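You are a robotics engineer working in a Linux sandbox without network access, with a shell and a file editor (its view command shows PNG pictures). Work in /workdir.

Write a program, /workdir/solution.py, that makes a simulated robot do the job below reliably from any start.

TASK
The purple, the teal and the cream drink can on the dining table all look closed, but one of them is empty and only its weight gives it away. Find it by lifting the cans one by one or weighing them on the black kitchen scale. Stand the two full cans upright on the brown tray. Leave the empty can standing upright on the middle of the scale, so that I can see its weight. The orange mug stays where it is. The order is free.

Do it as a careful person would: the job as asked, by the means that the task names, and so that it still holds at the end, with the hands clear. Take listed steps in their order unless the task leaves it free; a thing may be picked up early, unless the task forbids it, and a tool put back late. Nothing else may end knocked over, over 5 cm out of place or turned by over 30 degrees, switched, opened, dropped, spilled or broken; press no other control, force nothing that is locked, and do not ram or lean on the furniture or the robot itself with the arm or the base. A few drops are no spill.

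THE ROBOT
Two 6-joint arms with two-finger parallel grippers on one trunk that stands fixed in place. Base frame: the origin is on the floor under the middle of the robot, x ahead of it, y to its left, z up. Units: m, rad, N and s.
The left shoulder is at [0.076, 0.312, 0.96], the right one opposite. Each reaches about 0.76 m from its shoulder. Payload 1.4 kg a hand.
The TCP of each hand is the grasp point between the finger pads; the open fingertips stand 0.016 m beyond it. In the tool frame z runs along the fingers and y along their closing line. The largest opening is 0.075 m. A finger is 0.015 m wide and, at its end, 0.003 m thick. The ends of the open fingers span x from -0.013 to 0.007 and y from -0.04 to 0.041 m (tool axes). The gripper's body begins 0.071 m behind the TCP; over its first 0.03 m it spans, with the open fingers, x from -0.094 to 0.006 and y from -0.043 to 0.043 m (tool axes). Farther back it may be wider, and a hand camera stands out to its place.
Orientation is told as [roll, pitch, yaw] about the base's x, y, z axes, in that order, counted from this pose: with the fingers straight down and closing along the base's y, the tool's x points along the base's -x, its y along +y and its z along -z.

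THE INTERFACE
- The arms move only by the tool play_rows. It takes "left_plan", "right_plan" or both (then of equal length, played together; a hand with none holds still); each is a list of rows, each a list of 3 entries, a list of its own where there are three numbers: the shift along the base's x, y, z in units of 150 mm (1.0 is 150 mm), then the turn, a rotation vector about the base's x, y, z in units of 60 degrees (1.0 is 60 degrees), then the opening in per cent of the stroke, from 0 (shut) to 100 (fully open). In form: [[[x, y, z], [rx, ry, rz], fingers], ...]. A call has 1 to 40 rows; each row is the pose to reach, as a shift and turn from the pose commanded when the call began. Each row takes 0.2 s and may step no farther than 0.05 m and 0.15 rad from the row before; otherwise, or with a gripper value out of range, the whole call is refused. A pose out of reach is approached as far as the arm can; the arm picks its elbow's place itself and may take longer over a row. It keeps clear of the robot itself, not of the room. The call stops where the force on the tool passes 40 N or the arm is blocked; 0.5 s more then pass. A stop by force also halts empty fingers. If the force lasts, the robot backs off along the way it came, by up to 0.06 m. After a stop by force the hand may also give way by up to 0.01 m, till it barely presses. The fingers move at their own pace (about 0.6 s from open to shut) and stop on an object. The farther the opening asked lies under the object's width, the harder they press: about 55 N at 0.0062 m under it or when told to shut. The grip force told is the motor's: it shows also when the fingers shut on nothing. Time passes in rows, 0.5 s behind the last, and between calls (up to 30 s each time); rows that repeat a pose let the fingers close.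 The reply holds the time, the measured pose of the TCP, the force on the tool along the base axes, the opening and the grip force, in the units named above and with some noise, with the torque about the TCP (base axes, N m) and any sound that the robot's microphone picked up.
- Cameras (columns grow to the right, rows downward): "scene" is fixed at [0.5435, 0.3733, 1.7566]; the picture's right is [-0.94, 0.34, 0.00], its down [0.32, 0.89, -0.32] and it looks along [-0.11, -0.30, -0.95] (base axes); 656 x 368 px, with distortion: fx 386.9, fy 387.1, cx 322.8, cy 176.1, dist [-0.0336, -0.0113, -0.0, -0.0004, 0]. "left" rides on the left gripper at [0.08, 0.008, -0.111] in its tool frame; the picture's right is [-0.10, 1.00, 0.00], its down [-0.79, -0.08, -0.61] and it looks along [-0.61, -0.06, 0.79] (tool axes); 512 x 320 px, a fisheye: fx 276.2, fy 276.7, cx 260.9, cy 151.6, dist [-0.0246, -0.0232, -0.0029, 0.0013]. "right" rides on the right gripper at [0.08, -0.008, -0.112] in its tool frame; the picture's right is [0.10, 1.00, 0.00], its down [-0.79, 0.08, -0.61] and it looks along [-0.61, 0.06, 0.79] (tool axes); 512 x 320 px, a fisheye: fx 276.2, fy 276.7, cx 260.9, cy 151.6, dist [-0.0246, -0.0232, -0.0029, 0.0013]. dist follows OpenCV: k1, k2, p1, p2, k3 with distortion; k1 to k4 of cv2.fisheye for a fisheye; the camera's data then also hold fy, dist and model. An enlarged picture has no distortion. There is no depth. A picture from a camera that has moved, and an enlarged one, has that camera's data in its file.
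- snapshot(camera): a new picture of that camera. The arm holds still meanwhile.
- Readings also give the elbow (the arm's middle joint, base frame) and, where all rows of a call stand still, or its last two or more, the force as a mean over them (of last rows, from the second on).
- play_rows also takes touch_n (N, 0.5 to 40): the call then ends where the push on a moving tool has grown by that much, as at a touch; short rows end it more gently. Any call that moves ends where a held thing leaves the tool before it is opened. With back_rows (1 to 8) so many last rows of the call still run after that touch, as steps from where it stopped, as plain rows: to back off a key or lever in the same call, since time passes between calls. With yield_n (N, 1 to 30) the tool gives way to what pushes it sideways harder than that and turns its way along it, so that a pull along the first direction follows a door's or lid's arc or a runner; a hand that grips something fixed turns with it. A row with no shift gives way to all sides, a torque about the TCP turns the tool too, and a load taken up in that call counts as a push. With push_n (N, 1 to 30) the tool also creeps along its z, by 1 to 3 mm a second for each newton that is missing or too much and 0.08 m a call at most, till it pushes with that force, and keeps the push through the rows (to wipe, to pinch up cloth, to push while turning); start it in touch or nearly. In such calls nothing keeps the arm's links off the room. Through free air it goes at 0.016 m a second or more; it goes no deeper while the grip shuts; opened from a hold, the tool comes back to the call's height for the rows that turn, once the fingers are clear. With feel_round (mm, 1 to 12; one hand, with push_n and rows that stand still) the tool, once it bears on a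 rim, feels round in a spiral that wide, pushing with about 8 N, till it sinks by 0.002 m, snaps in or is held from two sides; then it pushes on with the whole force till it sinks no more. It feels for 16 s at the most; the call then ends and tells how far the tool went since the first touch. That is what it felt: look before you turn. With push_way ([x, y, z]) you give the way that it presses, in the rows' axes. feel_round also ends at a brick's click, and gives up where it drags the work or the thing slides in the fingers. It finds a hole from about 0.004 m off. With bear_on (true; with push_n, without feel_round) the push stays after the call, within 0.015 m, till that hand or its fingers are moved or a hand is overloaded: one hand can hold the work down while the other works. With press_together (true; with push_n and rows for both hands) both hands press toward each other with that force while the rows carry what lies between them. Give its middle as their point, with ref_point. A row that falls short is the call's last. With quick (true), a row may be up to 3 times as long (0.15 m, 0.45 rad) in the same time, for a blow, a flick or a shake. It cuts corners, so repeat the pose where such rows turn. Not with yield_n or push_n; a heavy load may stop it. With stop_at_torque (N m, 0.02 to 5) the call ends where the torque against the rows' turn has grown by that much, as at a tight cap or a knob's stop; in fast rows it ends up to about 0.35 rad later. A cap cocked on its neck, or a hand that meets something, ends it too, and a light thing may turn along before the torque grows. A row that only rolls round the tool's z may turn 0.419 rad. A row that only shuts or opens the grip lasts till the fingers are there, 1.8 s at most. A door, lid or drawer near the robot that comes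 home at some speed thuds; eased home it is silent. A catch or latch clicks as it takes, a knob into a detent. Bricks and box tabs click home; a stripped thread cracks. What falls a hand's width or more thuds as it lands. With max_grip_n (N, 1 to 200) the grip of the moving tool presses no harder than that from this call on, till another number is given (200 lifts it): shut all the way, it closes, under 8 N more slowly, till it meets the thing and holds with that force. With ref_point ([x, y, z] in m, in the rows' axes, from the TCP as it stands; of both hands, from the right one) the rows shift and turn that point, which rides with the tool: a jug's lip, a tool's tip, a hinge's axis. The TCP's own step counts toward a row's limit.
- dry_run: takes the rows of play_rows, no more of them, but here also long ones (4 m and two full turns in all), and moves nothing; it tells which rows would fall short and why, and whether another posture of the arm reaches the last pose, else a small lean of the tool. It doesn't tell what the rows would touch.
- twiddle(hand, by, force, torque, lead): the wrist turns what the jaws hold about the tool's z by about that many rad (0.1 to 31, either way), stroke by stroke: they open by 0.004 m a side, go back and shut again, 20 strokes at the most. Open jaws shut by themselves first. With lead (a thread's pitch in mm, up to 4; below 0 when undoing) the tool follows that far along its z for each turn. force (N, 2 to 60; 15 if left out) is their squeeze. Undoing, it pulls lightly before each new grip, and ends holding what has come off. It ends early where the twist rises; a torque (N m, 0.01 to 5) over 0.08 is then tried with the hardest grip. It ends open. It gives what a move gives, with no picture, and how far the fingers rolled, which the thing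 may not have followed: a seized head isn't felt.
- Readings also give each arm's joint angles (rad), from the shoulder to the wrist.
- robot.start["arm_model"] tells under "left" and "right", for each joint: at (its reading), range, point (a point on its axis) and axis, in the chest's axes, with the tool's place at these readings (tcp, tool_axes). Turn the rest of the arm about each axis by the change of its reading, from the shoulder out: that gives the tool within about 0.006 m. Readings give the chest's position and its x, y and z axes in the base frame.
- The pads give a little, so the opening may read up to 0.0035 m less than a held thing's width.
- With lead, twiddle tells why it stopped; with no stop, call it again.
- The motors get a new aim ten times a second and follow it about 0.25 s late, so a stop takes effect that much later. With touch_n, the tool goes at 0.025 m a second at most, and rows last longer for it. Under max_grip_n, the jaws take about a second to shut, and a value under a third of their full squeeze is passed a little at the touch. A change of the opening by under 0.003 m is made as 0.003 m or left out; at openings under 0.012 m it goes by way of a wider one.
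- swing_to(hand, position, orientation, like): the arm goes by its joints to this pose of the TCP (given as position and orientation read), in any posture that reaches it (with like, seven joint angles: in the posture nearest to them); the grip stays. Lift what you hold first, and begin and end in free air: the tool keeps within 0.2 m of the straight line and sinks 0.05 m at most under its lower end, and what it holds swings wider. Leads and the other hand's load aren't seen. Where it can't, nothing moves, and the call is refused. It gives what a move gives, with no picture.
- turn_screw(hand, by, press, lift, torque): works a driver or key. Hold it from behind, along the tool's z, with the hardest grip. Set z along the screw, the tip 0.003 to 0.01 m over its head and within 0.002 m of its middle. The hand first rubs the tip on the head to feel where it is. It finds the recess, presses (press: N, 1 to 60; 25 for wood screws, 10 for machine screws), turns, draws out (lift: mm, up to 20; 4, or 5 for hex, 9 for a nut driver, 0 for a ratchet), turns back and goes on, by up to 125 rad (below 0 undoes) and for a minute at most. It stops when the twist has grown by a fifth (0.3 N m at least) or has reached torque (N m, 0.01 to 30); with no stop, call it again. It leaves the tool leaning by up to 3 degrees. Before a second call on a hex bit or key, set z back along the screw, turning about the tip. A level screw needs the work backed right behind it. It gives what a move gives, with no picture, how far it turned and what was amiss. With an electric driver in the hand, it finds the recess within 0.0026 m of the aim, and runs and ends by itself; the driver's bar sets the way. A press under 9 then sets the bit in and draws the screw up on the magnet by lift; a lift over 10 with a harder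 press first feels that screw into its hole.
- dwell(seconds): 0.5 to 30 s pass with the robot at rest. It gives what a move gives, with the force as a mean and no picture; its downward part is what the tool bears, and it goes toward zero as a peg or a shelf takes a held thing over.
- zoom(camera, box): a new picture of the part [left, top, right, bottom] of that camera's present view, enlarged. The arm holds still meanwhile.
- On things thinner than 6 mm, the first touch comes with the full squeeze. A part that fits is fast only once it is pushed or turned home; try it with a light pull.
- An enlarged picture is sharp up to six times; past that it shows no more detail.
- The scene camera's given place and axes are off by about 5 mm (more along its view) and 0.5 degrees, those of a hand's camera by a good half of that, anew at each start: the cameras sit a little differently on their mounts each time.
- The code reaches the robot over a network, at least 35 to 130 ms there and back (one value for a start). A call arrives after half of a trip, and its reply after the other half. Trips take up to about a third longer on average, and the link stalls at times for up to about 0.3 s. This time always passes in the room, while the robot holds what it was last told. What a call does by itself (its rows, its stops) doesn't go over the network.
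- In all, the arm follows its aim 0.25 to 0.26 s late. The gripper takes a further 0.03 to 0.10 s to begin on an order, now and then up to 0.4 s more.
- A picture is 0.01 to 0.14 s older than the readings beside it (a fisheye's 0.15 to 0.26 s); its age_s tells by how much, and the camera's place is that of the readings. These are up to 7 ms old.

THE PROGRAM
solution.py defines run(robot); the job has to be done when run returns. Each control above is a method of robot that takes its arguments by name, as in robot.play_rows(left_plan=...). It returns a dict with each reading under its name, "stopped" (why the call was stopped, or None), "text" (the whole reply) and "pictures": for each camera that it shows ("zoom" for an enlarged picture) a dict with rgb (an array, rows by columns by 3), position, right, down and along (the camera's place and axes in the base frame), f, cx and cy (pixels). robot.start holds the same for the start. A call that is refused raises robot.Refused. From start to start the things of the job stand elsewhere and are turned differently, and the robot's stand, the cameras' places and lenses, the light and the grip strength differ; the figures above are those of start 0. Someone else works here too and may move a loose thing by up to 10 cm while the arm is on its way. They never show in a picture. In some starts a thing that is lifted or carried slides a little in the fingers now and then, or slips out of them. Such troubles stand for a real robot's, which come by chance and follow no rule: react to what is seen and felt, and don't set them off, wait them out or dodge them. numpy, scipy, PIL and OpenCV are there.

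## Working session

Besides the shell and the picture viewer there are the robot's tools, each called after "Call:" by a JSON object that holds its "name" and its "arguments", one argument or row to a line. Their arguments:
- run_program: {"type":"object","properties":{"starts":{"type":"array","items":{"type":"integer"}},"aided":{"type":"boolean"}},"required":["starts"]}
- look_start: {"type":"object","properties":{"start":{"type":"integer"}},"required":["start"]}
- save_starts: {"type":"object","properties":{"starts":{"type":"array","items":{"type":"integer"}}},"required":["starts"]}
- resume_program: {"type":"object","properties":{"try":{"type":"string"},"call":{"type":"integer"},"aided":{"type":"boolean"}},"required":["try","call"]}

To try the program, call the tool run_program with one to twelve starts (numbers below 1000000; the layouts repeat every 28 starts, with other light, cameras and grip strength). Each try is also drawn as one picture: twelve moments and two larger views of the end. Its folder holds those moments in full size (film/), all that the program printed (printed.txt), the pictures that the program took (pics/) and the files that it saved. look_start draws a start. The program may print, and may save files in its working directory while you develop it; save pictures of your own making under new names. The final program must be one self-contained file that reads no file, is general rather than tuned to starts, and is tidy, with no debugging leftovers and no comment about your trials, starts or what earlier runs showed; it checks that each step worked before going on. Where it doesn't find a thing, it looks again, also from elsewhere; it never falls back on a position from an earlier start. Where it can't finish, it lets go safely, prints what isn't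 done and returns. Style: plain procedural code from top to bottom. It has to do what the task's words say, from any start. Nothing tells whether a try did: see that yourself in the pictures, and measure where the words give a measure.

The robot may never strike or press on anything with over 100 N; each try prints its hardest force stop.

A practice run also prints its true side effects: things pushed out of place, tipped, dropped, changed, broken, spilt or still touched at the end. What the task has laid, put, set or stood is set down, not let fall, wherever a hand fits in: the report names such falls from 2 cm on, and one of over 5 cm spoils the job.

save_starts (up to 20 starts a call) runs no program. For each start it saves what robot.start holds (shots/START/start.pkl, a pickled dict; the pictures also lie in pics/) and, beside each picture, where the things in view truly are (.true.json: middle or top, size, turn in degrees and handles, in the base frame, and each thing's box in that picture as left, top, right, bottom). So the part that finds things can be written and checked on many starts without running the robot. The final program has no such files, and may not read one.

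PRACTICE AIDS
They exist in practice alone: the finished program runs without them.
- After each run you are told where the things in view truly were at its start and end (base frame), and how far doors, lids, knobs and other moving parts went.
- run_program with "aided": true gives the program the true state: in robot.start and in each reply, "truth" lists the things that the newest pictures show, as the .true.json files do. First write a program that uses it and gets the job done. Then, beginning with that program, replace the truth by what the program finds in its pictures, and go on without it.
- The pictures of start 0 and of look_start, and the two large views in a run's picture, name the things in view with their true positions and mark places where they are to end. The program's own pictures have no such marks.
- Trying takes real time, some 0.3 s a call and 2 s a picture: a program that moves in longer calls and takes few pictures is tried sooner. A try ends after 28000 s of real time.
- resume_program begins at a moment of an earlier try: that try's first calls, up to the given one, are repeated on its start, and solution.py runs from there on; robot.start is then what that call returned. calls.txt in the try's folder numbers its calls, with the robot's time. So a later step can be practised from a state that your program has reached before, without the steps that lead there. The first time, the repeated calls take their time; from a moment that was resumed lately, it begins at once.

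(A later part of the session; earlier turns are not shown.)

View /workdir/pics/slips_final.png

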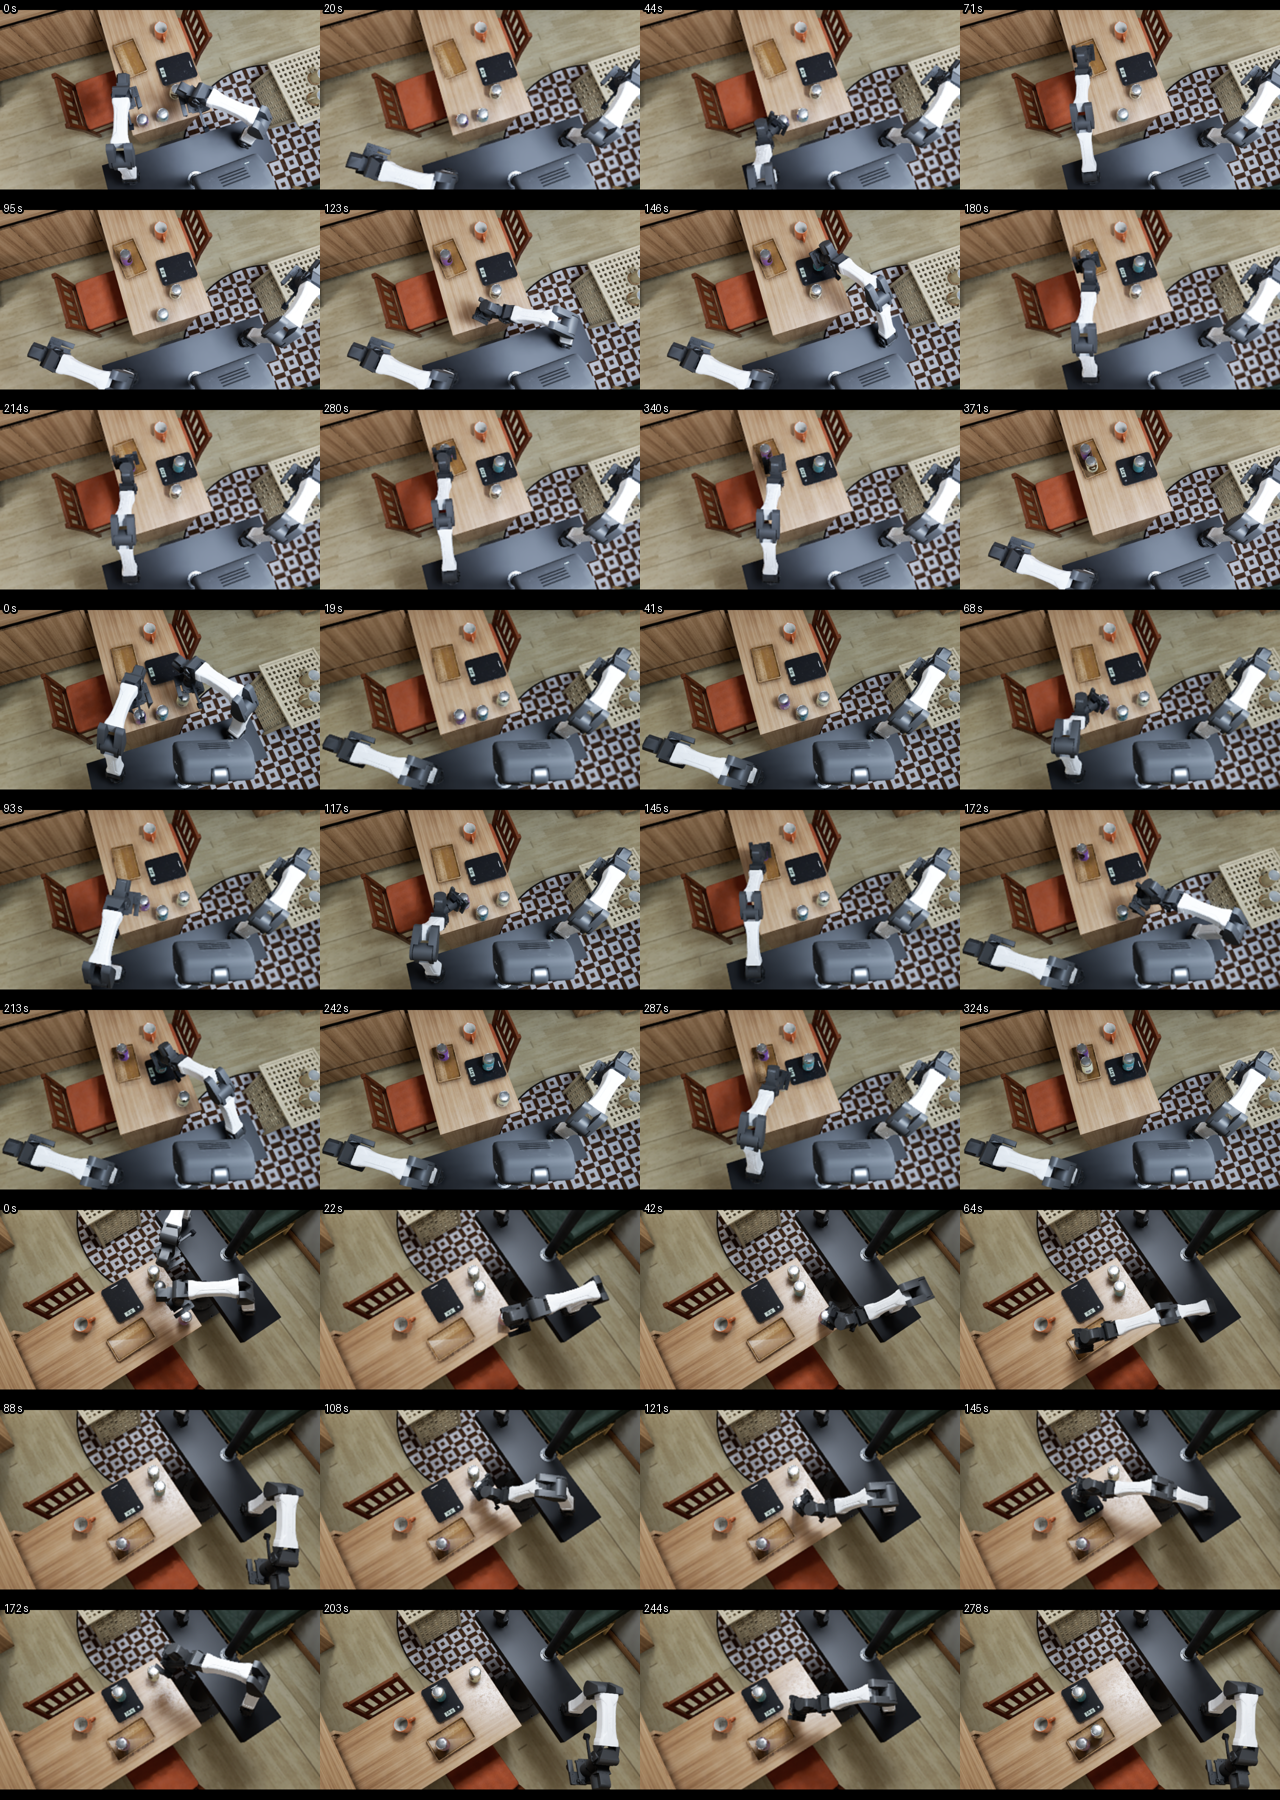

